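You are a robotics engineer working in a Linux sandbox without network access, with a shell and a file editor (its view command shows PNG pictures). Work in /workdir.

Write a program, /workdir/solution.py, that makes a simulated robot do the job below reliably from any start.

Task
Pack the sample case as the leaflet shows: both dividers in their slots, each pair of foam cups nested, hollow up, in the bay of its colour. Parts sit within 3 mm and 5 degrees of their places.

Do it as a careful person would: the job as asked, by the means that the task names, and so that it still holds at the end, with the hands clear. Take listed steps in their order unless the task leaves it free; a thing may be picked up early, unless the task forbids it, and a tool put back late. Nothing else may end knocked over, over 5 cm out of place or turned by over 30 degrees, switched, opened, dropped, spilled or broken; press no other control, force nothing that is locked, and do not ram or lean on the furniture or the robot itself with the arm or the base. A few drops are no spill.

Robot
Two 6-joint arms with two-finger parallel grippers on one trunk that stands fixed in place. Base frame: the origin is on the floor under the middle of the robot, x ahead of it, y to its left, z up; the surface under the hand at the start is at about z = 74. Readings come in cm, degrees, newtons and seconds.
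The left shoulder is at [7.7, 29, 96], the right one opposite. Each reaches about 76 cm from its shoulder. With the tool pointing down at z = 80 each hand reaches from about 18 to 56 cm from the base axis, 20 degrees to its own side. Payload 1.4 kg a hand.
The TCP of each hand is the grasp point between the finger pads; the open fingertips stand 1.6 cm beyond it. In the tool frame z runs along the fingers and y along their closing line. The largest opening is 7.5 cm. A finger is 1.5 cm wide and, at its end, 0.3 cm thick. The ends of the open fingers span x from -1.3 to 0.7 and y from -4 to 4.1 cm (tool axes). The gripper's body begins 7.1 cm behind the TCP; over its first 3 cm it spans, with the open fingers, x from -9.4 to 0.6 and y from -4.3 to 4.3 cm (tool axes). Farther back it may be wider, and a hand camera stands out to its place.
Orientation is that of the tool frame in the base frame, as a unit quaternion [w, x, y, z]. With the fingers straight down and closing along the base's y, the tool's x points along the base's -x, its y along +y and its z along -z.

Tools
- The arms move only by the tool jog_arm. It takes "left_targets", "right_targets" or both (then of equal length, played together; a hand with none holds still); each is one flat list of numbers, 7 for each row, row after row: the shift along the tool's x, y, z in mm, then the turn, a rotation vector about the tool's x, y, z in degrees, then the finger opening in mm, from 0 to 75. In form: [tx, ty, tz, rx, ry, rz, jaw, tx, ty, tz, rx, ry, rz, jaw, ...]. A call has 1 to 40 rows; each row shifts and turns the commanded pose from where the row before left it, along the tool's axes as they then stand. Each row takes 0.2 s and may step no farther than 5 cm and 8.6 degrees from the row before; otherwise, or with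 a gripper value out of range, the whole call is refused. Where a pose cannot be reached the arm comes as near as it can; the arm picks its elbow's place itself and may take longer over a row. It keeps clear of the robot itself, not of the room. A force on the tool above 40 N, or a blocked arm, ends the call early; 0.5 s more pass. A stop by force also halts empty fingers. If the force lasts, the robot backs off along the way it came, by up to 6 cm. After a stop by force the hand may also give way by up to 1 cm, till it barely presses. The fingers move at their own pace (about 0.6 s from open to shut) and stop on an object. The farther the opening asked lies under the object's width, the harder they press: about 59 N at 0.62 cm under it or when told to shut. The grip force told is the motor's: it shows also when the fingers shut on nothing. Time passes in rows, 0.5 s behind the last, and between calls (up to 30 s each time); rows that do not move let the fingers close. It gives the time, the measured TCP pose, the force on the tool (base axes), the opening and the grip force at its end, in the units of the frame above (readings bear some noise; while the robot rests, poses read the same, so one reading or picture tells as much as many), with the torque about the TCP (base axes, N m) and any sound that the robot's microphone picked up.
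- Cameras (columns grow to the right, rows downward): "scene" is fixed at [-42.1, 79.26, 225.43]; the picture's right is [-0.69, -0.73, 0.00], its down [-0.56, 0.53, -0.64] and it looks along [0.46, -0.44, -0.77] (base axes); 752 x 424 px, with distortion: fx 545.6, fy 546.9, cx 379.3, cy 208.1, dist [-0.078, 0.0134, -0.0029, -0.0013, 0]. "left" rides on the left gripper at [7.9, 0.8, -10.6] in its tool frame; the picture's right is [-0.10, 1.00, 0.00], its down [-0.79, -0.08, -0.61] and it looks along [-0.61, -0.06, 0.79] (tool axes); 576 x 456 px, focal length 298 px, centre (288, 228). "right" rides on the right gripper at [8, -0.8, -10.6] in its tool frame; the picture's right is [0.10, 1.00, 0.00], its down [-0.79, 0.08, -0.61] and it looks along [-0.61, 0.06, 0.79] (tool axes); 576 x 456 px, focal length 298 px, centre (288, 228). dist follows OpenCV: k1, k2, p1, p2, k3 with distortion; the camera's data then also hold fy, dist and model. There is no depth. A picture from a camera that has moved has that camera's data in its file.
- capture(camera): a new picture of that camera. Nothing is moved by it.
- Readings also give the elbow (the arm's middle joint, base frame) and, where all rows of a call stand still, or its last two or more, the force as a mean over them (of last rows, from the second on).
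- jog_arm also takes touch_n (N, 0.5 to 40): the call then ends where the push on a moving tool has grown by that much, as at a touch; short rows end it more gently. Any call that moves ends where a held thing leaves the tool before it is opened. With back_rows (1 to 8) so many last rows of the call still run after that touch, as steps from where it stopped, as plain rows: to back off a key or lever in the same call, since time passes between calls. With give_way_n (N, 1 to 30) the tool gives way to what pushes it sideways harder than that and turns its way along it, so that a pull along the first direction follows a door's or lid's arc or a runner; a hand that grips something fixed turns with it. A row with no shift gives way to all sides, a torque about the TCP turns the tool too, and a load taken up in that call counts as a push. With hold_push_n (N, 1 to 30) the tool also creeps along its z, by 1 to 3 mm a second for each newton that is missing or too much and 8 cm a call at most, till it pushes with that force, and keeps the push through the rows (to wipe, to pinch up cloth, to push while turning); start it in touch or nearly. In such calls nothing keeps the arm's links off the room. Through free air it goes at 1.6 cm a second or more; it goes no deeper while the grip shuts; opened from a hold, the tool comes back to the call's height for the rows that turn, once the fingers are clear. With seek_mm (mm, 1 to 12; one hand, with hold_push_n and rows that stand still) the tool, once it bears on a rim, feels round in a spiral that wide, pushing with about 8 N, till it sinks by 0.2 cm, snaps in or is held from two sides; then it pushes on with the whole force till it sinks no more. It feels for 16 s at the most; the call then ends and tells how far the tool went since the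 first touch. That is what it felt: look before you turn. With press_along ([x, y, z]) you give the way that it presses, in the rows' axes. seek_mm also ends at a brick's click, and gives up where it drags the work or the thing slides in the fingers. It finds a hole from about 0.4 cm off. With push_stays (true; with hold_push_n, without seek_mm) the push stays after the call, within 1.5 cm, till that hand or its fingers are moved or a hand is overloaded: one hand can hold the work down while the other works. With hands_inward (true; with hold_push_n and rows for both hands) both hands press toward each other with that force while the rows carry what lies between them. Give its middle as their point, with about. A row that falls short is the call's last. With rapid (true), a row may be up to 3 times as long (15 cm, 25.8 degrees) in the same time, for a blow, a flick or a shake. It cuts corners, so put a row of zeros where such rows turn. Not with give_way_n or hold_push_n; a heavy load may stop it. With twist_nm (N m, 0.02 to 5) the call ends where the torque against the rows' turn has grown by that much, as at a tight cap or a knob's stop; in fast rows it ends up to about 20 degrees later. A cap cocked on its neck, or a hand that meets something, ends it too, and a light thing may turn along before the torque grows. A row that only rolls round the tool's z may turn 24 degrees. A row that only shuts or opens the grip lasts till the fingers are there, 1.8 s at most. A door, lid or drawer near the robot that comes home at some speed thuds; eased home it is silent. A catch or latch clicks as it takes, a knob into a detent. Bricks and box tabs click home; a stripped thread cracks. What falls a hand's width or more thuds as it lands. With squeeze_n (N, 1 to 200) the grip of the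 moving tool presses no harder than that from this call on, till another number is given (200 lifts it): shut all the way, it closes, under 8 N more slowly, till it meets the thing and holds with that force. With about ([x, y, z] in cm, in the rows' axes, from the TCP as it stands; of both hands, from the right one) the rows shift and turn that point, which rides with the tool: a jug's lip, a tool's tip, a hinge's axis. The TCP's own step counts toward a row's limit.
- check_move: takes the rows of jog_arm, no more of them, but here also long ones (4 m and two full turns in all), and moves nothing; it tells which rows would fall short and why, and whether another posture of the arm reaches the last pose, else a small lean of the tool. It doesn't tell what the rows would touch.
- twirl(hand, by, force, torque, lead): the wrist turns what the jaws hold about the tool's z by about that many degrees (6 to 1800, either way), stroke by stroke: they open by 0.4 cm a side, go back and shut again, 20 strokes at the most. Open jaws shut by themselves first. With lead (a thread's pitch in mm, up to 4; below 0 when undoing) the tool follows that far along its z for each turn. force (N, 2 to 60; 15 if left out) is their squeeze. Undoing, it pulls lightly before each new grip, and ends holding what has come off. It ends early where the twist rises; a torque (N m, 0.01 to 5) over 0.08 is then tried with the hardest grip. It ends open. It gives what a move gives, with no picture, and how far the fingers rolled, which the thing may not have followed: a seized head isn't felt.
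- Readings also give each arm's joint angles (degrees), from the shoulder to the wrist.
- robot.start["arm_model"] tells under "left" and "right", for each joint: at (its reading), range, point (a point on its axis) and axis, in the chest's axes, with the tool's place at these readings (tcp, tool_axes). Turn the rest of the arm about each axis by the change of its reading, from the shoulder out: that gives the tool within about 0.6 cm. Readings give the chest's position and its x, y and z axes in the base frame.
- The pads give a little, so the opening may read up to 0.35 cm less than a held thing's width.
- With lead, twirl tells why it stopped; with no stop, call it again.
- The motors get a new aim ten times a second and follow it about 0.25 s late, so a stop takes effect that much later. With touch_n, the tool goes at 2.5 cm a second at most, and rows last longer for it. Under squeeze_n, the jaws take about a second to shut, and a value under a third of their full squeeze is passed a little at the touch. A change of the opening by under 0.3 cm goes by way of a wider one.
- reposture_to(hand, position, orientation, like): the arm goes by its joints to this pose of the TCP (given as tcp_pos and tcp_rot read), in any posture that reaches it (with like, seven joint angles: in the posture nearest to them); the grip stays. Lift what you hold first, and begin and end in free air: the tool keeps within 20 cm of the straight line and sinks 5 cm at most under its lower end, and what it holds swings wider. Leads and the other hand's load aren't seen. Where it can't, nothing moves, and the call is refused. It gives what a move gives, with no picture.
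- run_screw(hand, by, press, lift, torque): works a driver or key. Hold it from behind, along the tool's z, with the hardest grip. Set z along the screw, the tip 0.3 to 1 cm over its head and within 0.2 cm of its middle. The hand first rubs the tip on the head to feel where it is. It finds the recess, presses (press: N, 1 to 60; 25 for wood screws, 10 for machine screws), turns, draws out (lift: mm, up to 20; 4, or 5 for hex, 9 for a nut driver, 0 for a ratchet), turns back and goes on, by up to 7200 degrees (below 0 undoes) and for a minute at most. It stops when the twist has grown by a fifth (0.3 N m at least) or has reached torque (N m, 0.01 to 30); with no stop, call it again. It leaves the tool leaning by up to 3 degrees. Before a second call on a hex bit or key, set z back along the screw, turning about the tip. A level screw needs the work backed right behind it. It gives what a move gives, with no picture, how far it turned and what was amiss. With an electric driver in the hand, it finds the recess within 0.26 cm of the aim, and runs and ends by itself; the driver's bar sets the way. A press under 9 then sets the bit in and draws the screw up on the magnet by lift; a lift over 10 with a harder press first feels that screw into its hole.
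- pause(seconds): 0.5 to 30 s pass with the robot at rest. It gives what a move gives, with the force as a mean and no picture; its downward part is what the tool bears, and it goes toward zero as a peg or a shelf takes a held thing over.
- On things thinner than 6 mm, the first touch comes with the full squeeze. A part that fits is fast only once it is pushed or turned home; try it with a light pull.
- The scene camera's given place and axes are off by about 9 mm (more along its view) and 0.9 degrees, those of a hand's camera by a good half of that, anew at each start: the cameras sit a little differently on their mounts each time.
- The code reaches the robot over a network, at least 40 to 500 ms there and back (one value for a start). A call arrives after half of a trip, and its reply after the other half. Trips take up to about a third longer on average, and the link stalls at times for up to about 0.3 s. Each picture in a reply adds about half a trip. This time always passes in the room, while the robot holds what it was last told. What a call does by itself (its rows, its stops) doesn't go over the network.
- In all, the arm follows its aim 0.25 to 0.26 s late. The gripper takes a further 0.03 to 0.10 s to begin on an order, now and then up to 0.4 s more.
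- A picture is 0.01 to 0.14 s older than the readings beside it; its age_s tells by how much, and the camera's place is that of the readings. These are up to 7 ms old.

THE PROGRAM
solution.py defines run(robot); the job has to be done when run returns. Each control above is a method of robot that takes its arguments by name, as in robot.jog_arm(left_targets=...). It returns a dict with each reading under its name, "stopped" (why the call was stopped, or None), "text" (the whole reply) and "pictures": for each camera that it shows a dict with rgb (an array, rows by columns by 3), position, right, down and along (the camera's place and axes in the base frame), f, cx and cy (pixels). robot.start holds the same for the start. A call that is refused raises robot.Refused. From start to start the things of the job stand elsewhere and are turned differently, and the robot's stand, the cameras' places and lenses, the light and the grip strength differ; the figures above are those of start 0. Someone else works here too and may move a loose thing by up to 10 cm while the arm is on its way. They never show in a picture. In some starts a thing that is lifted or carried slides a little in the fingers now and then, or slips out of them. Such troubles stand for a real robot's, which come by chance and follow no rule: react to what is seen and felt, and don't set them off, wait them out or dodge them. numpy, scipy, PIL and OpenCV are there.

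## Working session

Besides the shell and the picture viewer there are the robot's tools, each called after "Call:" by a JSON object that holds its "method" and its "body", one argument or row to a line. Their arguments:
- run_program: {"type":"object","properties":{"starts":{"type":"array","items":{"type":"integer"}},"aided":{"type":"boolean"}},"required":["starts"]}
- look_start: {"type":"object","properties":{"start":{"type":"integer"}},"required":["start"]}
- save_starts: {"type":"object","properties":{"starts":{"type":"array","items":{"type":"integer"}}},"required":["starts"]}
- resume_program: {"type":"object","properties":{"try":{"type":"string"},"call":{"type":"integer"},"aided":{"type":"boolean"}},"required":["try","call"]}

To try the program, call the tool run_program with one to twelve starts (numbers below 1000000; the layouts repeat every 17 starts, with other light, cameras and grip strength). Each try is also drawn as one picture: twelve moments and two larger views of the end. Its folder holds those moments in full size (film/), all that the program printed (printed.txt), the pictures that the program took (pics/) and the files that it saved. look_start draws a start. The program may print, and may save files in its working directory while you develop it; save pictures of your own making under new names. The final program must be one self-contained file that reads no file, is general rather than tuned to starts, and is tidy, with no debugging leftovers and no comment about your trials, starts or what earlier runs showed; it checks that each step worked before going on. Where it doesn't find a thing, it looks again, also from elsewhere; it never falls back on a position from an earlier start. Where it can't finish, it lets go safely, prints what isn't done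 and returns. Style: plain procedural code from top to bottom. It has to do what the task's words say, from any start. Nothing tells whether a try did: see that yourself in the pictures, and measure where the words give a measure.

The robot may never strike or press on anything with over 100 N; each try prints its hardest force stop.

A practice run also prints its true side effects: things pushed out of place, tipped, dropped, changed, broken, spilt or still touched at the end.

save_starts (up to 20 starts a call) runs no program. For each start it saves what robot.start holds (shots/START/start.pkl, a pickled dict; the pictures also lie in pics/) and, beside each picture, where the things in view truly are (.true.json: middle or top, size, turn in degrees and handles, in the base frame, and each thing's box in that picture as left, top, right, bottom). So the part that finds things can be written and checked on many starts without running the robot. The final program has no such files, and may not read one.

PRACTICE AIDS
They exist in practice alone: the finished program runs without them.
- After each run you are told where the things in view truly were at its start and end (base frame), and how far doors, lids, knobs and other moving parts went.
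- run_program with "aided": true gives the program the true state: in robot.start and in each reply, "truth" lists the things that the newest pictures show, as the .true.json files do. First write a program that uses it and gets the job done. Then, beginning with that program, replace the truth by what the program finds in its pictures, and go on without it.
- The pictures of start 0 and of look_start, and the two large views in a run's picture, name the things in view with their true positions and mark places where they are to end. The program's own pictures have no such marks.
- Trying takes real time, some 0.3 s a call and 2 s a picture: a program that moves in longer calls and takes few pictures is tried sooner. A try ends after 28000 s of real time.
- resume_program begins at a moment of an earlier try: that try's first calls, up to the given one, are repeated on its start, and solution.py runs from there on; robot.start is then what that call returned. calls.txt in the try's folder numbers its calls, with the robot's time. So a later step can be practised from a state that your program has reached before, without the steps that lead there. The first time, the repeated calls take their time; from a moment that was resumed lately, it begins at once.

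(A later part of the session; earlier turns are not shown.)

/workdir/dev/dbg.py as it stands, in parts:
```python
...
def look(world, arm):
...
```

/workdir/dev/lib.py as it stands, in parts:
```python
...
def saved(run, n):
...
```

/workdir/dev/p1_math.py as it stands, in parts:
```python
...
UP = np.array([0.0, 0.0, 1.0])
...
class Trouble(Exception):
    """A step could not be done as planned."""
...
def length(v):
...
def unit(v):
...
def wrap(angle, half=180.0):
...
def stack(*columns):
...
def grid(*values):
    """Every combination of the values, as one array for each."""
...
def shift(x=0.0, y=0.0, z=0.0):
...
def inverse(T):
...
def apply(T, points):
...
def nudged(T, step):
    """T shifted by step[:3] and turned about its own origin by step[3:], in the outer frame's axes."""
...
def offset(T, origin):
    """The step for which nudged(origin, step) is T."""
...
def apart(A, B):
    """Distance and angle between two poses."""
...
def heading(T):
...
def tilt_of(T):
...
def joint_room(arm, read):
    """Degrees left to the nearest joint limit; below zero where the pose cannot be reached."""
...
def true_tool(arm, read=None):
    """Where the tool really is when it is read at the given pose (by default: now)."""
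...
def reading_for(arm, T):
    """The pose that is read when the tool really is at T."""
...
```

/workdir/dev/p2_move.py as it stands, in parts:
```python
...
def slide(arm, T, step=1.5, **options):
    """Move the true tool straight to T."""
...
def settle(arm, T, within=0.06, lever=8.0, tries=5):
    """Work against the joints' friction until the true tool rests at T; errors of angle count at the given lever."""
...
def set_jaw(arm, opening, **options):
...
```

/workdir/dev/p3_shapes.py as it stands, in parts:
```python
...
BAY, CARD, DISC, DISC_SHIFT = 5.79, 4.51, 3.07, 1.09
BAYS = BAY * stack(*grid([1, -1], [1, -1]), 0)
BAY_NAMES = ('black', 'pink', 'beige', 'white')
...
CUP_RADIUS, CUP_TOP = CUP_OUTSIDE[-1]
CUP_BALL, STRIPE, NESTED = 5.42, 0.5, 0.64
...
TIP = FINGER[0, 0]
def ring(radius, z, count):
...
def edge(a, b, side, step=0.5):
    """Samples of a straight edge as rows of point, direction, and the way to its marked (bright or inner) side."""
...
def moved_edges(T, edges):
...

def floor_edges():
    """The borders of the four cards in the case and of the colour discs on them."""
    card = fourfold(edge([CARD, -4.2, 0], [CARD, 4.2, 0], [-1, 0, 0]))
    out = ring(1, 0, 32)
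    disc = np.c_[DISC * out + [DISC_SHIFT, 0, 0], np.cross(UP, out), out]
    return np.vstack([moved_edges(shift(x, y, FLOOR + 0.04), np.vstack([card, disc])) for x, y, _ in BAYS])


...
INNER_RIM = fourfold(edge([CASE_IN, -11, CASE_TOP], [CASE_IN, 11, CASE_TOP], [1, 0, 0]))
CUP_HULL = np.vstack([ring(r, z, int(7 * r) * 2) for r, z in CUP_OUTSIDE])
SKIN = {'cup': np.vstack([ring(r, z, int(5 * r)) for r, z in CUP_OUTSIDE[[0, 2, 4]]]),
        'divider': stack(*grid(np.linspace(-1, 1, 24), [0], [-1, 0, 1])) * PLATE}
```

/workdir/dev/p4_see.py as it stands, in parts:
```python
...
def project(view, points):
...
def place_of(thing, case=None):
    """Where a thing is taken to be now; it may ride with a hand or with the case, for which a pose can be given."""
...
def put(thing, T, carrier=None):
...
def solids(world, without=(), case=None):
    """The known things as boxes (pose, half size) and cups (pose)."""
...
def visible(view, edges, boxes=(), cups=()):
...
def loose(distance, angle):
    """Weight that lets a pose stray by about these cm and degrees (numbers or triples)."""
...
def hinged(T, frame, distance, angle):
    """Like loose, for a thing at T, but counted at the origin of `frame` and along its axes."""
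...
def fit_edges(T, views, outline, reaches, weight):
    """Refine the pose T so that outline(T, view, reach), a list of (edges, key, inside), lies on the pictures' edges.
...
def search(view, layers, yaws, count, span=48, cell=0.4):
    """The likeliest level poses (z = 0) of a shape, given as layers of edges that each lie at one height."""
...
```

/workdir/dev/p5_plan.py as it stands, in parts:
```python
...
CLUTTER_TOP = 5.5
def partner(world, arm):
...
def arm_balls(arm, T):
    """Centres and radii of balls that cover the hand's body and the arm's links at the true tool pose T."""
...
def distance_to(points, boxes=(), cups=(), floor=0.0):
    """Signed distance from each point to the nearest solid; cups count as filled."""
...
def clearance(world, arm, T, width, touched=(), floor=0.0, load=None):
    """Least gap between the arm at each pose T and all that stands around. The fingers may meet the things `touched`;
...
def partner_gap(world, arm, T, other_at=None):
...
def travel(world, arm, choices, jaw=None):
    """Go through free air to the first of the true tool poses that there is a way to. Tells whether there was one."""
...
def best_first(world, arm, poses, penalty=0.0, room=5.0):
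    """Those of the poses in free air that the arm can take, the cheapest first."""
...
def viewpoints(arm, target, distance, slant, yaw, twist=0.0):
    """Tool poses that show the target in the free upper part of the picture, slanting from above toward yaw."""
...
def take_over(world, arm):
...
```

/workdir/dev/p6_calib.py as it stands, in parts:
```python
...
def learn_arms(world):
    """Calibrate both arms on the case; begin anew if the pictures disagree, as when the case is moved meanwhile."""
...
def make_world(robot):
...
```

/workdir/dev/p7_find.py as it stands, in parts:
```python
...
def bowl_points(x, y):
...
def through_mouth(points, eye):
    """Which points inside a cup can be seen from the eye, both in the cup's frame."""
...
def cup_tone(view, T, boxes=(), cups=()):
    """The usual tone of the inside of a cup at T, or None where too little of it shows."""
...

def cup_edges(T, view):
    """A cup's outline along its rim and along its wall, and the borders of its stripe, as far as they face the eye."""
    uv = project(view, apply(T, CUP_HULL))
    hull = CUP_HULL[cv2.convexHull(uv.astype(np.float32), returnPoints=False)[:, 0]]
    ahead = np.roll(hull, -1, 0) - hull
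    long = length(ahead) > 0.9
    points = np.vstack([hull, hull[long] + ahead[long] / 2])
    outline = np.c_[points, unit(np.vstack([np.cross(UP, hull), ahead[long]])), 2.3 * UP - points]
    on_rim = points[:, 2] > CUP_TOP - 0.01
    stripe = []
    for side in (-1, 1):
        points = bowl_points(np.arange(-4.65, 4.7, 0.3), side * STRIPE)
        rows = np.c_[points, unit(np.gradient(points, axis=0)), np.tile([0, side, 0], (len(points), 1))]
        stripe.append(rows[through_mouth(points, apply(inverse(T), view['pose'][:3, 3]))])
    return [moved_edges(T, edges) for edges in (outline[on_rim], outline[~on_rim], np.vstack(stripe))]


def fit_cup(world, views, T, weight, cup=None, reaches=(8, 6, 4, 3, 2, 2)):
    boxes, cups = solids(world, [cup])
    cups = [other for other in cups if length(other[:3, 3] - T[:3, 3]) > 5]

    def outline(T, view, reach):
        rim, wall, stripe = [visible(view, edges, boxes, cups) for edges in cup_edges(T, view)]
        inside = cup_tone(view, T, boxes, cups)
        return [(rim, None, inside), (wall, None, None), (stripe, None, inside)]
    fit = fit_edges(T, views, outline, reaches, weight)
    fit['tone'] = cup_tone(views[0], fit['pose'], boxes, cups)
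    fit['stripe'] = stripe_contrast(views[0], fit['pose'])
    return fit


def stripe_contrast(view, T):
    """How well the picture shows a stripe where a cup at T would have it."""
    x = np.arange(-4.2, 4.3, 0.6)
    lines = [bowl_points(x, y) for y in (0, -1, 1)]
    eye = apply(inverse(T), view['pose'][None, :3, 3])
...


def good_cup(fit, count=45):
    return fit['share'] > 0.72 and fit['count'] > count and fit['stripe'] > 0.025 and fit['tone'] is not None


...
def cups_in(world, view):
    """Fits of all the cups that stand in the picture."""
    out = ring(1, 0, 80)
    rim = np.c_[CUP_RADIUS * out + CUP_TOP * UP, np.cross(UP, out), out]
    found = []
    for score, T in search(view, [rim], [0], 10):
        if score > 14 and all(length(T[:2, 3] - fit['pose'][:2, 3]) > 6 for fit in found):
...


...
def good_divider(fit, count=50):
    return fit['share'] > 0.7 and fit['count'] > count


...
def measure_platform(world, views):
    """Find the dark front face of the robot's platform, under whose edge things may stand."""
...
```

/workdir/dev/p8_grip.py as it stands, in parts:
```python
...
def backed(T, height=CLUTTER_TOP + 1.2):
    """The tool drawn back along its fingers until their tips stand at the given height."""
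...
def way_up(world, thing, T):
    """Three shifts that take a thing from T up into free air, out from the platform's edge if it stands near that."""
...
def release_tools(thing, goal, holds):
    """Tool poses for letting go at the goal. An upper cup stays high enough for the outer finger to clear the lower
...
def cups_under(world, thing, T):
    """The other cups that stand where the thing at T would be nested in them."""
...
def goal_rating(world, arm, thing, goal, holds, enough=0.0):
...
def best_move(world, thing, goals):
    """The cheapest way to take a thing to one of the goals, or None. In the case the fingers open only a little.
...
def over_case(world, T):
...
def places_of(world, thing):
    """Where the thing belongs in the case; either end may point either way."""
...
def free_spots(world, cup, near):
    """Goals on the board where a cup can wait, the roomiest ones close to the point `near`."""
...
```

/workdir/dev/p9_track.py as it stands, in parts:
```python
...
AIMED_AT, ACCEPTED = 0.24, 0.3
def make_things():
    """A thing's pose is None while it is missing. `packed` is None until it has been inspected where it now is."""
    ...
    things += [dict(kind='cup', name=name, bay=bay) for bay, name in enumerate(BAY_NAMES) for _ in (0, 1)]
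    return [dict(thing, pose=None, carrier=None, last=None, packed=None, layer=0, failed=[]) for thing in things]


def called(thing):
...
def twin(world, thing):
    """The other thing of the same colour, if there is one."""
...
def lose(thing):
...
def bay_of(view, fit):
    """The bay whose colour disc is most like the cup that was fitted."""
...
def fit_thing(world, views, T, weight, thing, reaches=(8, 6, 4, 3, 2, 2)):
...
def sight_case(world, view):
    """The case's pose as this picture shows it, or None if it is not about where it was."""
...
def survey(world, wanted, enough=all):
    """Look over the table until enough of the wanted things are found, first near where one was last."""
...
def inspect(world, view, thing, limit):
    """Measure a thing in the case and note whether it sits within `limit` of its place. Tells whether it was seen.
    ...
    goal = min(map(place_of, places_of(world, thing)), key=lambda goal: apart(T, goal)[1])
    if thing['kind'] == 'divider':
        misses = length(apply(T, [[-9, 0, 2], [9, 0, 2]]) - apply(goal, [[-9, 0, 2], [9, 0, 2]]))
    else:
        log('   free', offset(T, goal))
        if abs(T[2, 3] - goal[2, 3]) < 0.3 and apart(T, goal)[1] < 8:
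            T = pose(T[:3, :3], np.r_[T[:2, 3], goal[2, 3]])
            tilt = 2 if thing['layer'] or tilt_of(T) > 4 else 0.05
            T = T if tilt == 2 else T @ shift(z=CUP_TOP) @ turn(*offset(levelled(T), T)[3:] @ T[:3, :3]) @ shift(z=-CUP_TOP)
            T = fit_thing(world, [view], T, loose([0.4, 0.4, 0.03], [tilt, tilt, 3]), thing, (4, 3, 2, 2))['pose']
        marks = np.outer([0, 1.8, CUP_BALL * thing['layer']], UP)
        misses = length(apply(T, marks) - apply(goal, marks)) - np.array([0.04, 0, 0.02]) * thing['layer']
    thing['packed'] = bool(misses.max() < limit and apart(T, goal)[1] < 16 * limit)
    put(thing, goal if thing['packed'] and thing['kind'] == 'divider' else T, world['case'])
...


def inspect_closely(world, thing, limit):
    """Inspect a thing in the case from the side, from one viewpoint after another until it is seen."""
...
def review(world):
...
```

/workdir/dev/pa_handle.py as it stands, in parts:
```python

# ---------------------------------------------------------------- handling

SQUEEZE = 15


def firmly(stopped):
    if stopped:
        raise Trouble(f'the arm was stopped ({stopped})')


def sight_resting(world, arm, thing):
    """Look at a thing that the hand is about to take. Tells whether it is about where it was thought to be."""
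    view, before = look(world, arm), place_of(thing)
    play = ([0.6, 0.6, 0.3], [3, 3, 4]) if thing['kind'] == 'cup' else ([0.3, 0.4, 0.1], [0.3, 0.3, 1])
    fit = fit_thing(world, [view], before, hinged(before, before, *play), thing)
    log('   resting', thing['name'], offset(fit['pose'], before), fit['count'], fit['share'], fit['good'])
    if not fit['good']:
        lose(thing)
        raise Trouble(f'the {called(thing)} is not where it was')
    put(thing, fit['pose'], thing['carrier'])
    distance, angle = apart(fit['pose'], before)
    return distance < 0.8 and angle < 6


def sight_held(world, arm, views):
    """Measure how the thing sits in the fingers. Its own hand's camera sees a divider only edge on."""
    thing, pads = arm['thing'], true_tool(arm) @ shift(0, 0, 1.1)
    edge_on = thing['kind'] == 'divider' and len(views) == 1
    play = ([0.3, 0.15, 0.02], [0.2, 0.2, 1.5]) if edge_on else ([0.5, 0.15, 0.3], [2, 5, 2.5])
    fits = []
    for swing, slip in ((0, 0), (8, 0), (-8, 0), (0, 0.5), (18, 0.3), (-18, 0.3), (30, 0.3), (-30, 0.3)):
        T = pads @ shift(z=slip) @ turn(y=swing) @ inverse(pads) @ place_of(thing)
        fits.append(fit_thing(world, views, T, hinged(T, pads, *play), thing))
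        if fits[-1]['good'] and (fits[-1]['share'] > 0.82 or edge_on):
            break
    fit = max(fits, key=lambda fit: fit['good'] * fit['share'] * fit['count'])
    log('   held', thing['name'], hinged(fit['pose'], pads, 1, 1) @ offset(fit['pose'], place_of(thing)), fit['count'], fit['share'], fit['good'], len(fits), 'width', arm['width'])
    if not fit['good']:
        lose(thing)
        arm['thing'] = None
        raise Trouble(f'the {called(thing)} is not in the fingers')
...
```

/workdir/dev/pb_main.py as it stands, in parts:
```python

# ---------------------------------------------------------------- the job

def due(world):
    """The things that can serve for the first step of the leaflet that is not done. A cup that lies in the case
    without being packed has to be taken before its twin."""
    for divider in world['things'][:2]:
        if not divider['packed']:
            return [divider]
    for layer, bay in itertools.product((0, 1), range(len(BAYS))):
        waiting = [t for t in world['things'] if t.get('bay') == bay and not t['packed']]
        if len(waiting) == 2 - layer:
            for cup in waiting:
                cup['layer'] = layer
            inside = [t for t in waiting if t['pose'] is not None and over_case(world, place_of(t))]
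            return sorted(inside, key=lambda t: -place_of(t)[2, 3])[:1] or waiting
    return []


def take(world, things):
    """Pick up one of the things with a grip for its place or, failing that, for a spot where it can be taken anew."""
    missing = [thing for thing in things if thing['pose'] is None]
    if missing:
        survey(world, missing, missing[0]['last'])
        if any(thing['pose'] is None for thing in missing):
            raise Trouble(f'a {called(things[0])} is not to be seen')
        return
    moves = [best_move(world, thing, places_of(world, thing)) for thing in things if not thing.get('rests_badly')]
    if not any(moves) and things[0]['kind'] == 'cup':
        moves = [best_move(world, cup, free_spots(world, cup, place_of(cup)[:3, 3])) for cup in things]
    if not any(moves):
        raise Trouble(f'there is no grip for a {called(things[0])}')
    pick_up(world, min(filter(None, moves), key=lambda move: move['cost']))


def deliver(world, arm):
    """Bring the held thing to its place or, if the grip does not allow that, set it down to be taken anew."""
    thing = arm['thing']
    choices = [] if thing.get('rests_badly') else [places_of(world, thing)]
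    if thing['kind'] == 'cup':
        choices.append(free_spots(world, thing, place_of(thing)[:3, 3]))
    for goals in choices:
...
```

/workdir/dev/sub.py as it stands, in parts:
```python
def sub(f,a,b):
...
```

View /workdir/tmp/m.png

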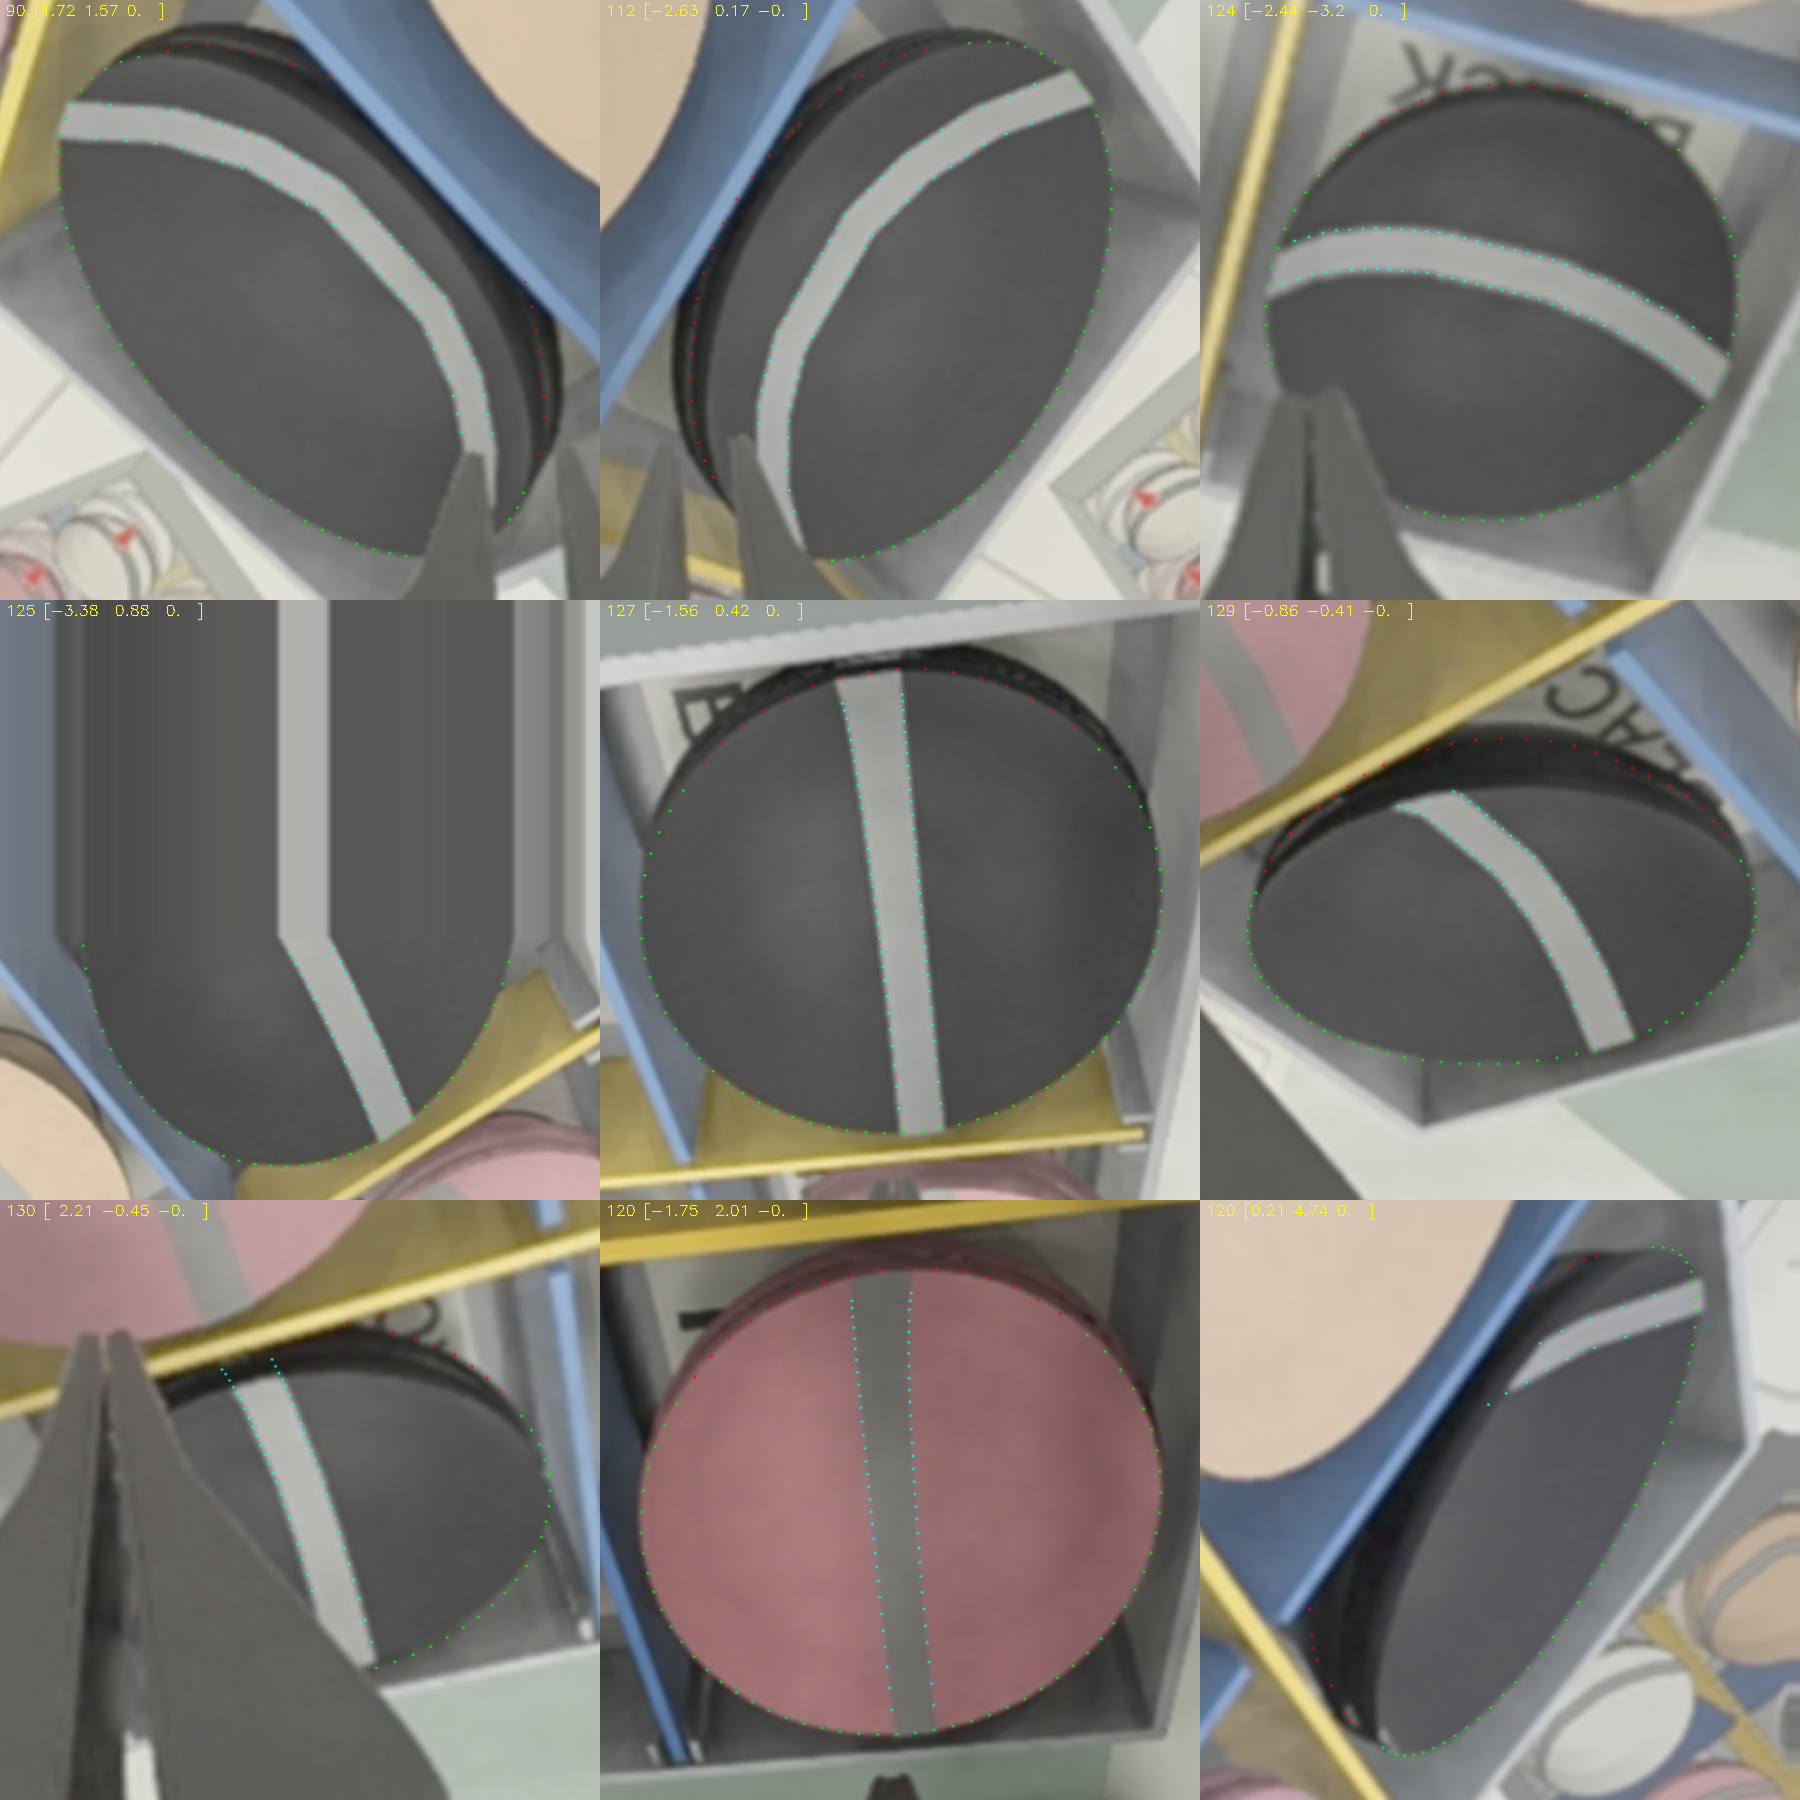

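```bash
cd /workdir/dev; cp p7_find.py ../tmp/p7_old.py; python3 - <<'E'
from sub import *
cut('p7_find.py','def cup_edges(','def stripe_contrast(','''def cup_edges(T, view):
    """A cup's rim, the outline of its wall and the borders of its stripe, as far as they face the eye."""
    eye = apply(inverse(T), view['pose'][:3, 3])
    uv = project(view, apply(T, CUP_HULL))
    hull = CUP_HULL[cv2.convexHull(uv.astype(np.float32), returnPoints=False)[:, 0]]
    ahead = np.roll(hull, -1, 0) - hull
    long = length(ahead) > 0.9
    points = np.vstack([hull, hull[long] + ahead[long] / 2])
    outline = np.c_[points, unit(np.vstack([np.cross(UP, hull), ahead[long]])), 2.3 * UP - points]
    on_rim = points[:, 2] > CUP_TOP - 0.01
    rim = CUP_RIM if unit(eye - CUP_TOP * UP)[2] > 0.15 else outline[on_rim]
    stripe = []
    for side in (-1, 1):
        line = bowl_points(np.arange(-4.65, 4.7, 0.3), side * STRIPE)
        rows = np.c_[line, unit(np.gradient(line, axis=0)), np.tile([0, side, 0], (len(line), 1))]
        stripe.append(rows[through_mouth(line, eye)])
    return [moved_edges(T, edges) for edges in (rim, outline[points[:, 2] < 2.5], np.vstack(stripe))]


def fit_cup(world, views, T, weight, cup=None, reaches=(8, 6, 4, 3, 2, 2)):
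    boxes, known = solids(world, [cup])
    cups = [other for other in known if length(other[:3, 3] - T[:3, 3]) > 5]
    nested = cup is not None and any(length(other[:3, 3] - T[:3, 3]) < 2.5 for other in known)

    def outline(T, view, reach):
        rim, wall, stripe = [visible(view, edges, boxes, cups) for edges in cup_edges(T, view)]
        inside = cup_tone(view, T, boxes, cups)
        return [(rim, None, inside), (stripe, None, inside)] + ([] if nested else [(wall, None, None)])
    fit = fit_edges(T, views, outline, reaches, weight)
    fit['tone'] = cup_tone(views[0], fit['pose'], boxes, cups)
    fit['stripe'] = stripe_contrast(views[0], fit['pose'])
    return fit


''')
sub('p7_find.py',"""    out = ring(1, 0, 80)
    rim = np.c_[CUP_RADIUS * out + CUP_TOP * UP, np.cross(UP, out), out]
    found = []
    for score, T in search(view, [rim], [0], 10):""","""    found = []
    for score, T in search(view, [CUP_RIM], [0], 10):""")
sub('p3_shapes.py',"def floor_edges():",'''def circle(radius, z, count, side):
    """Samples of a level circle like those of edge(), marked outward (1) or inward (-1)."""
    out = ring(1, 0, count)
    return np.c_[radius * out + z * UP, np.cross(UP, out), side * out]


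def floor_edges():''')
sub('p3_shapes.py',"""    out = ring(1, 0, 32)
    disc = np.c_[DISC * out + [DISC_SHIFT, 0, 0], np.cross(UP, out), out]
""","""    disc = moved_edges(shift(DISC_SHIFT), circle(DISC, 0, 32, 1))
""")
sub('p3_shapes.py',"CUP_HULL =","CUP_RIM = circle(CUP_RADIUS, CUP_TOP, 80, -1)\nCUP_HULL =")
E
cat > t35.py <<'E'
# cup fits vs truth, relative to the case; old against new
from lib import *
cv2.setNumThreads(1)
def log(*a): pass
inspect.__globals__['log']=log
G=fit_cup.__globals__; new=(cup_edges,fit_cup); exec(open('../tmp/p7_old.py').read(),G); old=(G['cup_edges'],G['fit_cup'])
R={}
for run,ns in (('015_start2',range(55,122)),('011_start4',range(55,121))):
  for n in ns:
    W,a,v,d=saved(run,n)
    if not d['truth']: continue
    for i,t in enumerate(W['things']): t.setdefault('packed',False); t.setdefault('layer',0)
    c=sight_case(W,v); C=[t for t in d['truth'] if t['name']=='sample case']
    if c is None or not C: continue
    W['case']['pose']=c; C=C[0]
    tr=[(np.array(x['centre'])-C['centre']+[0,0,2.5],x) for x in d['truth'] if x['name']=='foam cup']
    for t in W['things'][2:]:
        if t['pose'] is None: continue
        held=t is a['thing']
        if not held and not over_case(W,place_of(t)): continue
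        m=apply(inverse(c)@place_of(t),[0,0,1.8]); e,x=min(tr,key=lambda p:length(p[0]-m))
        if length(e-m)>1: continue
        near=[p for p in tr if length(p[0]-e)<2.5]
        if any(p[0][2]>e[2] for p in near): continue
        row=[]
        for ce,fc in (old,new):
            G['cup_edges']=ce; f=fc(W,[v],place_of(t),loose(.4,3),t); T=inverse(c)@f['pose']
            row+=[*(apply(T,[0,0,1.8])-e),tilt_of(T)-x['tilt'],f['share'],f['count']]
        if row[-1]>60: R.setdefault((run[-6:],'held' if held else 'rest',len(near),t['bay'] if len(near)>1 and not held else -1),[]).append(row)
for k,r in sorted(R.items()):
    r=np.array(r); print(k,len(r))
    for s in (slice(0,6),slice(6,12)): print('    mean',r[:,s].mean(0),'sd',r[:,s].std(0)[:4],'minshare %.2f'%r[:,s][:,4].min())
E
python3 t35.py
```

```text
('start2', 'held', 1, -1) 32
    mean [ -0.01   0.02  -0.08  -0.28   0.92 100.66] sd [0.07 0.09 0.06 0.49] minshare 0.44
    mean [ -0.02   0.02  -0.05  -0.05   0.91 116.22] sd [0.07 0.07 0.07 0.45] minshare 0.77
('start2', 'held', 2, -1) 3
    mean [ -0.02  -0.01  -0.1   -0.71   0.92 104.  ] sd [0.07 0.02 0.09 0.06] minshare 0.88
    mean [ -0.05  -0.01  -0.05  -0.25   0.95 112.67] sd [0.06 0.01 0.08 0.14] minshare 0.93
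('start2', 'rest', 1, -1) 77
    mean [-0.03 -0.   -0.03  0.6   0.93 82.78] sd [0.05 0.05 0.04 0.43] minshare 0.86
    mean [-0.03 -0.01 -0.03  0.4   0.95 94.96] sd [0.05 0.04 0.04 0.67] minshare 0.82
('start2', 'rest', 2, 0) 5
    mean [ -0.     0.07  -0.1   -0.82   0.9  111.6 ] sd [0.01 0.06 0.02 0.35] minshare 0.86
    mean [ -0.01   0.02  -0.09  -0.6    0.95 125.  ] sd [0.   0.02 0.01 0.22] minshare 0.93
('start2', 'rest', 2, 1) 3
    mean [ -0.05  -0.03   0.01   0.03   0.89 109.33] sd [0.04 0.01 0.01 0.23] minshare 0.86
    mean [ -0.05  -0.02   0.01   0.32   1.   132.67] sd [0.04 0.02 0.01 0.07] minshare 0.99
('start4', 'held', 1, -1) 27
    mean [ 0.03  0.01 -0.08 -0.29  0.94 91.04] sd [0.03 0.06 0.05 0.36] minshare 0.87
    mean [  0.     0.01  -0.05  -0.04   0.9  103.3 ] sd [0.06 0.05 0.08 0.46] minshare 0.74
('start4', 'held', 2, -1) 7
    mean [ 0.01 -0.01 -0.06  0.1   0.91 85.57] sd [0.02 0.07 0.05 0.17] minshare 0.88
    mean [ 0.   -0.01 -0.05  0.3   0.95 96.43] sd [0.03 0.05 0.04 0.1 ] minshare 0.91
('start4', 'rest', 1, -1) 51
    mean [ 0.01  0.03 -0.02  0.54  0.93 77.37] sd [0.06 0.06 0.04 0.3 ] minshare 0.77
    mean [ 0.02  0.03 -0.02  0.37  0.95 90.1 ] sd [0.03 0.05 0.04 0.53] minshare 0.81
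('start4', 'rest', 2, 0) 7
    mean [-0.01  0.   -0.15 -1.31  0.81 57.57] sd [0.09 0.07 0.05 0.7 ] minshare 0.75
    mean [ 0.11  0.08 -0.12 -0.22  0.88 81.71] sd [0.05 0.04 0.03 0.09] minshare 0.82
('start4', 'rest', 2, 1) 8
    mean [ 0.08  0.05 -0.03 -0.48  0.89 68.38] sd [0.03 0.09 0.03 0.32] minshare 0.85
    mean [ 0.09  0.05 -0.03 -0.39  0.98 94.62] sd [0.03 0.1  0.03 0.17] minshare 0.96
('start4', 'rest', 2, 2) 3
    mean [ 0.03  0.15 -0.15 -0.61  0.88 71.67] sd [0.01 0.18 0.1  0.42] minshare 0.83
    mean [ 0.01  0.03 -0.05 -0.1   0.99 85.67] sd [0.02 0.01 0.01 0.05] minshare 0.98
('start4', 'rest', 2, 3) 1
    mean [ 0.46  0.16 -0.36 -0.5   0.46 52.  ] sd [0. 0. 0. 0.] minshare 0.46
    mean [  0.04   0.    -0.06  -0.5    0.99 109.  ] sd [0. 0. 0. 0.] minshare 0.99
```

```bash
cd /workdir/dev; python3 - <<'E'
from sub import *
cut('p9_track.py',"    if thing['kind'] == 'divider':\n        misses","    thing['packed'] = bool(","""    if thing['kind'] == 'divider':
        marks, extra = [[-9, 0, 2], [9, 0, 2]], 0
    elif thing['layer']:
        marks, extra = np.outer([0, 1.8, CUP_BALL], UP), np.array([0.05, 0, 0.02])
    else:
        marks, extra = np.outer([2.5], UP), 0
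    misses = apply(T, marks) - apply(goal, marks)
    misses = np.maximum(length(misses[:, :2]) - extra, np.abs(misses[:, 2]) - 0.08)
""")
sub('p7_find.py',"fit['share'] > 0.72 and","fit['share'] > 0.7 and")
open('pa_handle.py','w').write('''

# ---------------------------------------------------------------- handling

SQUEEZE = 15
# The jaws read less than the first width when they are empty, and more than the second on more than one wall.
GRIP_WIDTHS = (0.135, 0.58)


def firmly(stopped):
    if stopped:
        raise Trouble(f'the arm was stopped ({stopped})')


def sight_resting(world, arm, thing):
    """Look at a thing that the hand is about to take, and make sure that it is about where it was thought to be."""
    view, before = look(world, arm), place_of(thing)
    play = ([0.6, 0.6, 0.3], [3, 3, 4]) if thing['kind'] == 'cup' else ([0.3, 0.4, 0.1], [0.3, 0.3, 1])
    fit = fit_thing(world, [view], before, hinged(before, before, *play), thing)
    log('   resting', thing['name'], offset(fit['pose'], before), fit['count'], fit['share'], fit['good'])
    if not fit['good']:
        lose(thing)
        raise Trouble(f'the {called(thing)} is not where it was')
    put(thing, fit['pose'], thing['carrier'])
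    distance, angle = apart(fit['pose'], before)
    if distance > 1.0 or angle > 9:
        raise Trouble(f'the {called(thing)} has shifted')


def feel_held(arm):
    """Tell by the jaws' width whether the hand still holds its thing, and note its loss."""
    if arm['thing'] is not None and arm['width'] < GRIP_WIDTHS[0]:
        lose(arm['thing'])
        arm['thing'] = None
    return arm['thing'] is not None


def sight_held(world, arm, views):
    """Measure how the thing sits in the fingers. Its own hand's camera sees a divider only edge on."""
    thing, pads = arm['thing'], true_tool(arm) @ shift(0, 0, 1.1)
    if not feel_held(arm):
        raise Trouble(f'the {called(thing)} is not in the fingers')
    edge_on = thing['kind'] == 'divider' and len(views) == 1
    if edge_on:
        play, slips = ([0.3, 0.15, 0.02], [0.2, 0.2, 1.5]), np.zeros((1, 6))
    elif thing['kind'] == 'divider':
        play = ([0.5, 0.15, 0.3], [2, 5, 2.5])
        slips = stack(*grid([0, 0.7, -0.7], [0], [0, 0.5], [0], [0, 5, -5, 11, -11, 18, -18, 27, -27], [0]))
    else:
        play = ([0.5, 0.2, 0.3], [4, 5, 4])
        slips = stack(*grid([0], [0], [0], [0, 12, -12], [0, 11, -11, 24, -24, 40, -40], [0, 12, -12]))
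    fits = []
    for slip in slips[np.argsort(length(slips * [12, 12, 12, 1, 1, 1]))]:
        T = pads @ nudged(np.eye(4), slip) @ inverse(pads) @ place_of(thing)
        fits.append(fit_thing(world, views, T, hinged(T, pads, *play), thing))
        if max(fit['good'] * fit['share'] for fit in fits) > 0.82 - 0.01 * len(fits):
            break
    fit = max(fits, key=lambda fit: fit['good'] * fit['share'] * fit['count'])
    log('   held', thing['name'], hinged(fit['pose'], pads, 1, 1) @ offset(fit['pose'], place_of(thing)), fit['count'], fit['share'], fit['good'], len(fits), 'width', arm['width'])
    if fit['good']:
        put(thing, fit['pose'], arm)
    elif not edge_on:
        raise Trouble(f'the {called(thing)} cannot be made out in the fingers')


def pick_up(world, move):
    """Take the thing with the planned grip and lift it clear."""
    arm, thing, grip = move['arm'], move['thing'], move['grip']
    log('move', called(thing), arm['hand'], move['cost'])
    thing['failed'].append(grip)
    take_over(world, arm)
    if not travel(world, arm, backed(place_of(thing) @ grip), jaw=10 * move['width']):
        raise Trouble(f'there is no free way to the {called(thing)}')
    for back in (2, 0):
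        sight_resting(world, arm, thing)
        tool = place_of(thing) @ grip @ shift(z=-back)
        firmly(slide(arm, tool, 0.8))
        settle(arm, tool, 0.12 if back else 0.06, 3)
    if apart(true_tool(arm), tool)[0] > 0.25:
        raise Trouble(f'the fingers do not get to the {called(thing)}')
    start = place_of(thing)
    for cup in cups_under(world, thing, start):
        cup['packed'] = None
    set_jaw(arm, 0, squeeze_n=SQUEEZE)
    log('   at grip', offset(true_tool(arm), tool), arm['width'])
    if not GRIP_WIDTHS[0] < arm['width'] < GRIP_WIDTHS[1]:
        set_jaw(arm, 10 * move['width'])
        lose(thing)
        raise Trouble(f'the fingers did not shut on the {called(thing)} as they should')
    thing.update(carrier=arm, pose=inverse(move['hold']), packed=None, origin=start)
    arm['thing'] = thing
    for lift in way_up(world, thing, start):
        firmly(slide(arm, lift @ tool, 1.0))
    jog(arm, rest=2)
    sight_held(world, arm, [look(world, arm)])
    thing['failed'].pop()


def tool_for(arm, goal, lift=np.eye(4)):
    """The tool pose that holds the thing ready to be let go at the goal, shifted by lift."""
    return lift @ release_tools(arm['thing'], goal, inverse(arm['thing']['pose']))


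def post_watcher(world, arm, goal):
    """Bring the other hand's camera to where it sees the face of the divider that the arm is about to insert."""
    other, T = partner(world, arm), place_of(goal)
    distance, slant, yaw, twist = grid([26, 30, 34, 38], [40, 48, 56, 64], np.arange(-180, 180, 10), [0, 20, -20])
    poses = viewpoints(other, T[:3, 3] + 3 * UP, distance, slant, yaw, twist)
    askew = np.abs(wrap(yaw - heading(T) - 90, 90))
    eyes = (poses @ other['seat'])[:, :3, 3]
    targets = apply(T, [[-11, 0, 4], [0, 0, 4], [11, 0, 4]])
    sights = targets + np.linspace(0.15, 1, 8)[:, None, None] * (eyes[:, None, None] - targets)
    balls, radii = arm_balls(arm, true_tool(arm))
    hidden = ((length(sights[..., None, :] - balls) - radii).min((1, 3)) < 1).sum(1)
    penalty = (askew / 35) ** 2 + distance / 12 + np.abs(slant - 56) / 25 + 2 * hidden
    clear = joint_room(other, reading_for(other, poses)) > 5
    clear[clear] = partner_gap(world, other, poses[clear], tool_for(arm, goal)) > 1.5
    if not travel(world, other, best_first(world, other, poses[clear], penalty[clear]), jaw=0):
        raise Trouble('the other hand finds no place to watch from')


def sight_work(world, arm, goal, watched=False):
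    """Measure the case and the held thing anew, if `watched` with the other hand's camera as well."""
    views = [look(world, arm)]
    if goal['carrier'] is not None:
        case = sight_case(world, views[0])
        if case is None:
            raise Trouble('the case is not where it was')
        world['case']['pose'] = case
    if watched:
        view = look(world, partner(world, arm))
        seen = sight_case(world, view)
        if seen is None:
            raise Trouble('the other hand does not see the case')
        views.append(dict(view, pose=world['case']['pose'] @ inverse(seen) @ view['pose']))
    sight_held(world, arm, views)


def steer(world, arm, goal, height, within, tries):
    """Bring the held thing to a height over its goal, and correct it by the pictures. Tells how far off it stays."""
    thing = arm['thing']
    divider = thing['kind'] == 'divider'
    for _ in range(tries):
        tool = tool_for(arm, goal, shift(z=height))
        firmly(slide(arm, tool, 0.8))
        settle(arm, tool, 0.5 * within, 11 if divider else 5, 5 if tries > 1 else 1)
        sight_work(world, arm, goal, divider)
        wanted = tool_for(arm, goal, shift(z=height)) @ thing['pose']
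        skin = SKIN[thing['kind']]
        miss = length((apply(place_of(thing), skin) - apply(wanted, skin)) * [1, 1, 0.6]).max()
        log('   at', height, 'miss', miss, offset(place_of(thing), wanted), 'tool', offset(true_tool(arm), tool))
        if miss < within:
            break
    return miss


def let_go(arm):
    """Open the fingers a little, if they hold something, and draw them out along themselves."""
    thing = arm['thing']
    if thing is not None:
        put(thing, place_of(thing))
        set_jaw(arm, 10 * LOOSE[thing['kind']])
        arm['thing'] = None
    tool = true_tool(arm)
    if tool[2, 3] + TIP * tool[2, 2] < CLUTTER_TOP + 0.6:
        slide(arm, tool @ shift(z=-1.6), 0.5)
        slide(arm, backed(tool))
        jog(arm, rest=1)


def set_down(world, arm, goal):
    """Carry the held thing to the goal, lower it under the cameras' watch, let it go and see how it sits."""
    thing = arm['thing']
    high = way_up(world, thing, place_of(goal))[-1]
    take_over(world, arm)
    if not travel(world, arm, tool_for(arm, goal, high)):
        raise Trouble(f'there is no free way for the {called(thing)}')
    sight_work(world, arm, goal)
    if thing['kind'] == 'divider':
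        post_watcher(world, arm, goal)
        sight_work(world, arm, goal, True)
        for height, within, tries in ((4.85, 0.1, 6), (3.8, 0.25, 1), (1.8, 0.3, 1), (0, 0.2, 2)):
            if steer(world, arm, goal, height, within, tries) > 2 * within:
                raise Trouble(f'the {called(thing)} does not go into its slots')
    else:
        steer(world, arm, goal, high[2, 3] - 1, 0.4, 2)
        if steer(world, arm, goal, 0.8, 0.15 if goal['carrier'] else 0.4, 3) > 0.5:
            raise Trouble(f'the {called(thing)} does not get down to its place')
        tool = tool_for(arm, goal)
        firmly(slide(arm, tool, 0.5))
        settle(arm, tool, 0.06, 4)
        log('   release', offset(true_tool(arm), tool), 'lift', (tool @ thing['pose'])[2, 3] - place_of(goal)[2, 3], 'gap', clearance(world, arm, true_tool(arm), LOOSE['cup'], [t for t in world['things'] if t.get('bay') == thing['bay']]), 'az', unit((true_tool(arm) - place_of(goal))[:2, 3]))
    let_go(arm)
    thing.update(pose=goal['pose'], carrier=goal['carrier'])
    if goal['carrier'] is not None and thing['kind'] == 'cup':
        view = look(world, arm)
        case = sight_case(world, view)
        if case is not None:
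            world['case']['pose'] = case
            if inspect(world, view, thing, AIMED_AT) and not thing['packed']:
                thing['packed'] = None
''')
open('pb_main.py','w').write('''

# ---------------------------------------------------------------- the job

def due(world):
    """The things that can serve for the first step of the leaflet that is not done."""
    for divider in world['things'][:2]:
        if not divider['packed']:
            return [divider]
    for layer, bay in itertools.product((0, 1), range(len(BAYS))):
        waiting = [t for t in world['things'] if t.get('bay') == bay and not t['packed']]
        if len(waiting) == 2 - layer:
            for cup in waiting:
                cup['layer'] = layer
            return waiting
    return []


def topmost_stray(world):
    """The highest thing that lies in the case without being packed, or None."""
    strays = [t for t in world['things'] if not t['packed'] and t['pose'] is not None and over_case(world, place_of(t))]
    return max(strays, key=lambda thing: place_of(thing)[2, 3], default=None)


def take(world, things, aside=False):
    """Pick up one of the things with a grip for its place or, failing that, for a spot where it can be taken anew."""
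    moves = [] if aside else [best_move(world, thing, places_of(world, thing)) for thing in things]
    if not any(moves) and things[0]['kind'] == 'cup':
        moves = [best_move(world, cup, free_spots(world, cup, place_of(cup)[:3, 3])) for cup in things]
    if not any(moves):
        raise Trouble(f'there is no grip for a {called(things[0])}')
    pick_up(world, min(filter(None, moves), key=lambda move: move['cost']))


def deliver(world, arm):
    """Bring the held thing to its place. A cup is set down on the board instead if it came out of the case, if it is
    not its turn, or if the grip does not allow its place."""
    thing = arm['thing']
    choices = [places_of(world, thing)]
    if thing['kind'] == 'cup':
        ready = any(t is thing for t in due(world)) and not over_case(world, thing['origin'])
        choices = ([places_of(world, thing)] if ready else []) + [free_spots(world, thing, place_of(thing)[:3, 3])]
    for goals in choices:
        costs = [goal_rating(world, arm, thing, goal, inverse(thing['pose'])[None], -0.08)[0] for goal in goals]
        log('   deliver', np.array(costs))
        if np.isfinite(costs).any():
            set_down(world, arm, goals[np.argmin(costs)])
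            return
    raise Trouble(f'the {called(thing)} cannot be set down as it is held')


def next_step(world):
    """Do the most pressing thing. Tells whether there was any."""
    holder = next((arm for arm in world['arms'] if arm['thing'] is not None), None)
    stray, wanted = topmost_stray(world), due(world)
    found = [thing for thing in wanted if thing['pose'] is not None]
    if holder is not None:
        deliver(world, holder)
    elif stray is not None and stray['packed'] is None:
        other = twin(world, stray)
        stray['layer'] = int(other is not None and bool(other['packed']))
        inspect_closely(world, stray, AIMED_AT + 0.02 * min(stray['inspections'], 3))
        stray['inspections'] += 1
    elif stray is not None:
        take(world, [stray], aside=stray['kind'] == 'cup')
    elif found:
        take(world, found)
    elif wanted:
        survey(world, wanted, any)
        if all(thing['pose'] is None for thing in wanted):
            raise Trouble(f'a {called(wanted[0])} is not to be seen')
    return bool(wanted)


def get_clear(world):
    """Bring both hands up into free air, with what they still hold."""
    for arm in world['arms']:
        jog(arm, rest=2)
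        if feel_held(arm):
            slide(arm, way_up(world, arm['thing'], place_of(arm['thing']))[-1] @ true_tool(arm), 1.0)
        else:
            let_go(arm)


def pack(world):
    """Work through the steps, taking stock after any trouble, until a last review finds everything in place."""
    troubles, shaken = 0, False
    for _ in range(90):
        try:
            if shaken:
                get_clear(world)
                review(world)
                shaken = False
            if not next_step(world):
                review(world)
                if not due(world):
                    return
        except (Trouble, world['arms'][0]['robot'].Refused) as trouble:
            print(f'Trouble: {trouble}')
            log('TROUBLE', trouble)
            troubles, shaken = troubles + 1, True
            if troubles > 10:
                raise
    raise Trouble('the parts do not come to sit in their places')


def put_back(world, arm):
    """Lower what the hand holds where it was taken from, or else where it is, until it nearly touches, and let go."""
    thing = arm['thing']
    travel(world, arm, way_up(world, thing, thing['origin'])[-1] @ thing['origin'] @ inverse(thing['pose']))
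    skin = apply(place_of(thing), SKIN[thing['kind']])
    drop = max(distance_to(skin, *solids(world, [thing])).min() - 0.2, 0)
    slide(arm, shift(z=-drop) @ true_tool(arm), 0.5, touch_n=20)
    let_go(arm)


def give_up(world):
    """Leave the hands empty and clear, as far as that can be done."""
    for arm in world['arms']:
        try:
            if feel_held(arm):
                put_back(world, arm)
            let_go(arm)
        except (Trouble, arm['robot'].Refused) as trouble:
            print(f'Trouble: {trouble}')
            set_jaw(arm, 10 * OPEN['cup'])


def run(robot):
    world = make_world(robot)
    things = make_things()
    try:
        learn_arms(world)
        world['things'] = things
        measure_platform(world, survey(world, things))
        pack(world)
        print('The case is packed.')
    except (Trouble, robot.Refused) as trouble:
        give_up(world)
        print(f'Stopped: {trouble}. Not packed:', ', '.join(called(thing) for thing in things if not thing['packed']))
''')
sub('p9_track.py',"layer=0, failed=[])","layer=0, failed=[], inspections=0)")
E
./build.sh dbg.py; cat > t36.py <<'E'
from lib import *
for run,n in (('015_start2',123),('015_start0',21),('015_start5',23)):
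    W,a,v,d=saved(run,n); t=time.time(); sight_held(W,a,[v]); print(time.time()-t)
for n in (124,139,140,265):
    W,a,v,d=saved('015_start2',n); W['case']['pose']=sight_case(W,v)
    for t in W['things'][2:]:
        if t['bay']==1 and t is not a['thing']: t.update(pose=None,carrier=None)
    t=time.time(); print(n,[(BAY_NAMES[bay_of(v,f)],apply(f['pose'],[0,0,1.8]),round(tilt_of(f['pose'])),round(f['share'],2)) for f in cups_in(W,v)],time.time()-t)
    print([(x['centre'],x['tilt']) for x in d['truth'] if x['name']=='foam cup'])
E
python3 t36.py
```

```text
   held pink [ 0.33 -0.03  0.18  9.88 -1.76 -8.26] 116 0.94 True 6 width 0.22
0.4121253490447998
   held blue [-0.    0.1   0.    0.   -0.    0.12] 22 0.88 True 1 width 0.25
0.024064302444458008
   held blue [ 0.    0.06 -0.    0.    0.   -0.55] 24 1.0 True 1 width 0.24
0.024648189544677734
   case [ 0.03  0.07 -0.08  0.08  0.13  0.26] 408 0.98 0.95 1
124 [('beige', array([ 49.32, -14.8 ,   1.81]), 1, np.float64(0.83)), ('pink', array([46.41,  4.62,  3.14]), 2, np.float64(1.0)), ('beige', array([34.18, 16.23,  2.11]), 1, np.float64(1.0)), ('black', array([45.98, 16.4 ,  2.76]), 4, np.float64(0.92)), ('white', array([34.37,  4.53,  2.12]), 1, np.float64(1.0))] 0.642657995223999
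[([46.8, 16.3, 77.7], 3), ([46.9, 16.5, 77.0], 0), ([47.7, 4.5, 77.2], 8), ([47.2, 4.6, 78.1], 3), ([50.1, -14.9, 76.6], 0), ([35.0, 16.2, 77.0], 0), ([35.2, 4.5, 77.0], 0), ([28.7, -31.9, 76.6], 0)]
   case [ 0.18  0.16 -0.12 -0.47 -0.08 -0.04] 43 0.98 0.88 1
139 [] 0.7195417881011963
[([46.9, 16.5, 77.0], 0), ([47.7, 4.5, 77.2], 8), ([47.2, 4.6, 78.1], 3), ([50.1, -14.9, 76.6], 0), ([35.0, 16.2, 77.0], 0), ([35.2, 4.5, 77.0], 0), ([28.7, -31.9, 76.6], 0)]
   case [-0.08 -0.16 -0.24 -0.7  -0.06  0.32] 190 0.94 0.86 1
140 [('beige', array([ 49.25, -14.88,   1.64]), 0, np.float64(1.0)), ('white', array([ 27.99, -32.02,   1.79]), 1, np.float64(0.98)), ('pink', array([46.23,  4.73,  2.91]), 3, np.float64(0.97)), ('black', array([45.77, 16.77,  2.32]), 2, np.float64(0.87))] 1.007767915725708
[([46.8, 16.3, 77.7], 3), ([46.9, 16.5, 77.0], 0), ([47.7, 4.5, 77.2], 8), ([47.2, 4.6, 78.1], 3), ([50.1, -14.9, 76.6], 0), ([35.0, 16.2, 77.0], 0), ([35.2, 4.5, 77.0], 0), ([28.7, -31.9, 76.6], 0)]
   case [ 0.07 -0.38  0.08  0.23  0.18 -0.57] 376 0.79 0.64 5
265 [('beige', array([ 49.32, -15.04,   1.67]), 2, np.float64(0.83)), ('beige', array([34.24, 15.93,  2.13]), 1, np.float64(0.99)), ('pink', array([47.98,  3.33,  2.86]), 30, np.float64(0.99)), ('white', array([34.33,  4.2 ,  2.14]), 2, np.float64(1.0)), ('black', array([46.02, 16.11,  2.74]), 1, np.float64(0.89))] 0.9855048656463623
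[([46.9, 16.1, 77.6], 1), ([46.9, 16.2, 77.0], 0), ([48.8, 3.3, 77.7], 31), ([23.8, -49.1, 89.6], 31), ([50.1, -14.9, 76.6], 0), ([35.2, 15.9, 77.0], 0), ([35.2, 4.3, 77.0], 0), ([28.7, -31.9, 76.6], 0)]
```

```bash
cd /workdir/tmp; nohup sh -c 'for i in $(seq 1 20); do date; top -b -n 2 -d 5 | awk "/^top/{n++} n==2" | head -16; sleep 40; done' > top.log 2>&1 &
```

```text
(no output)
```

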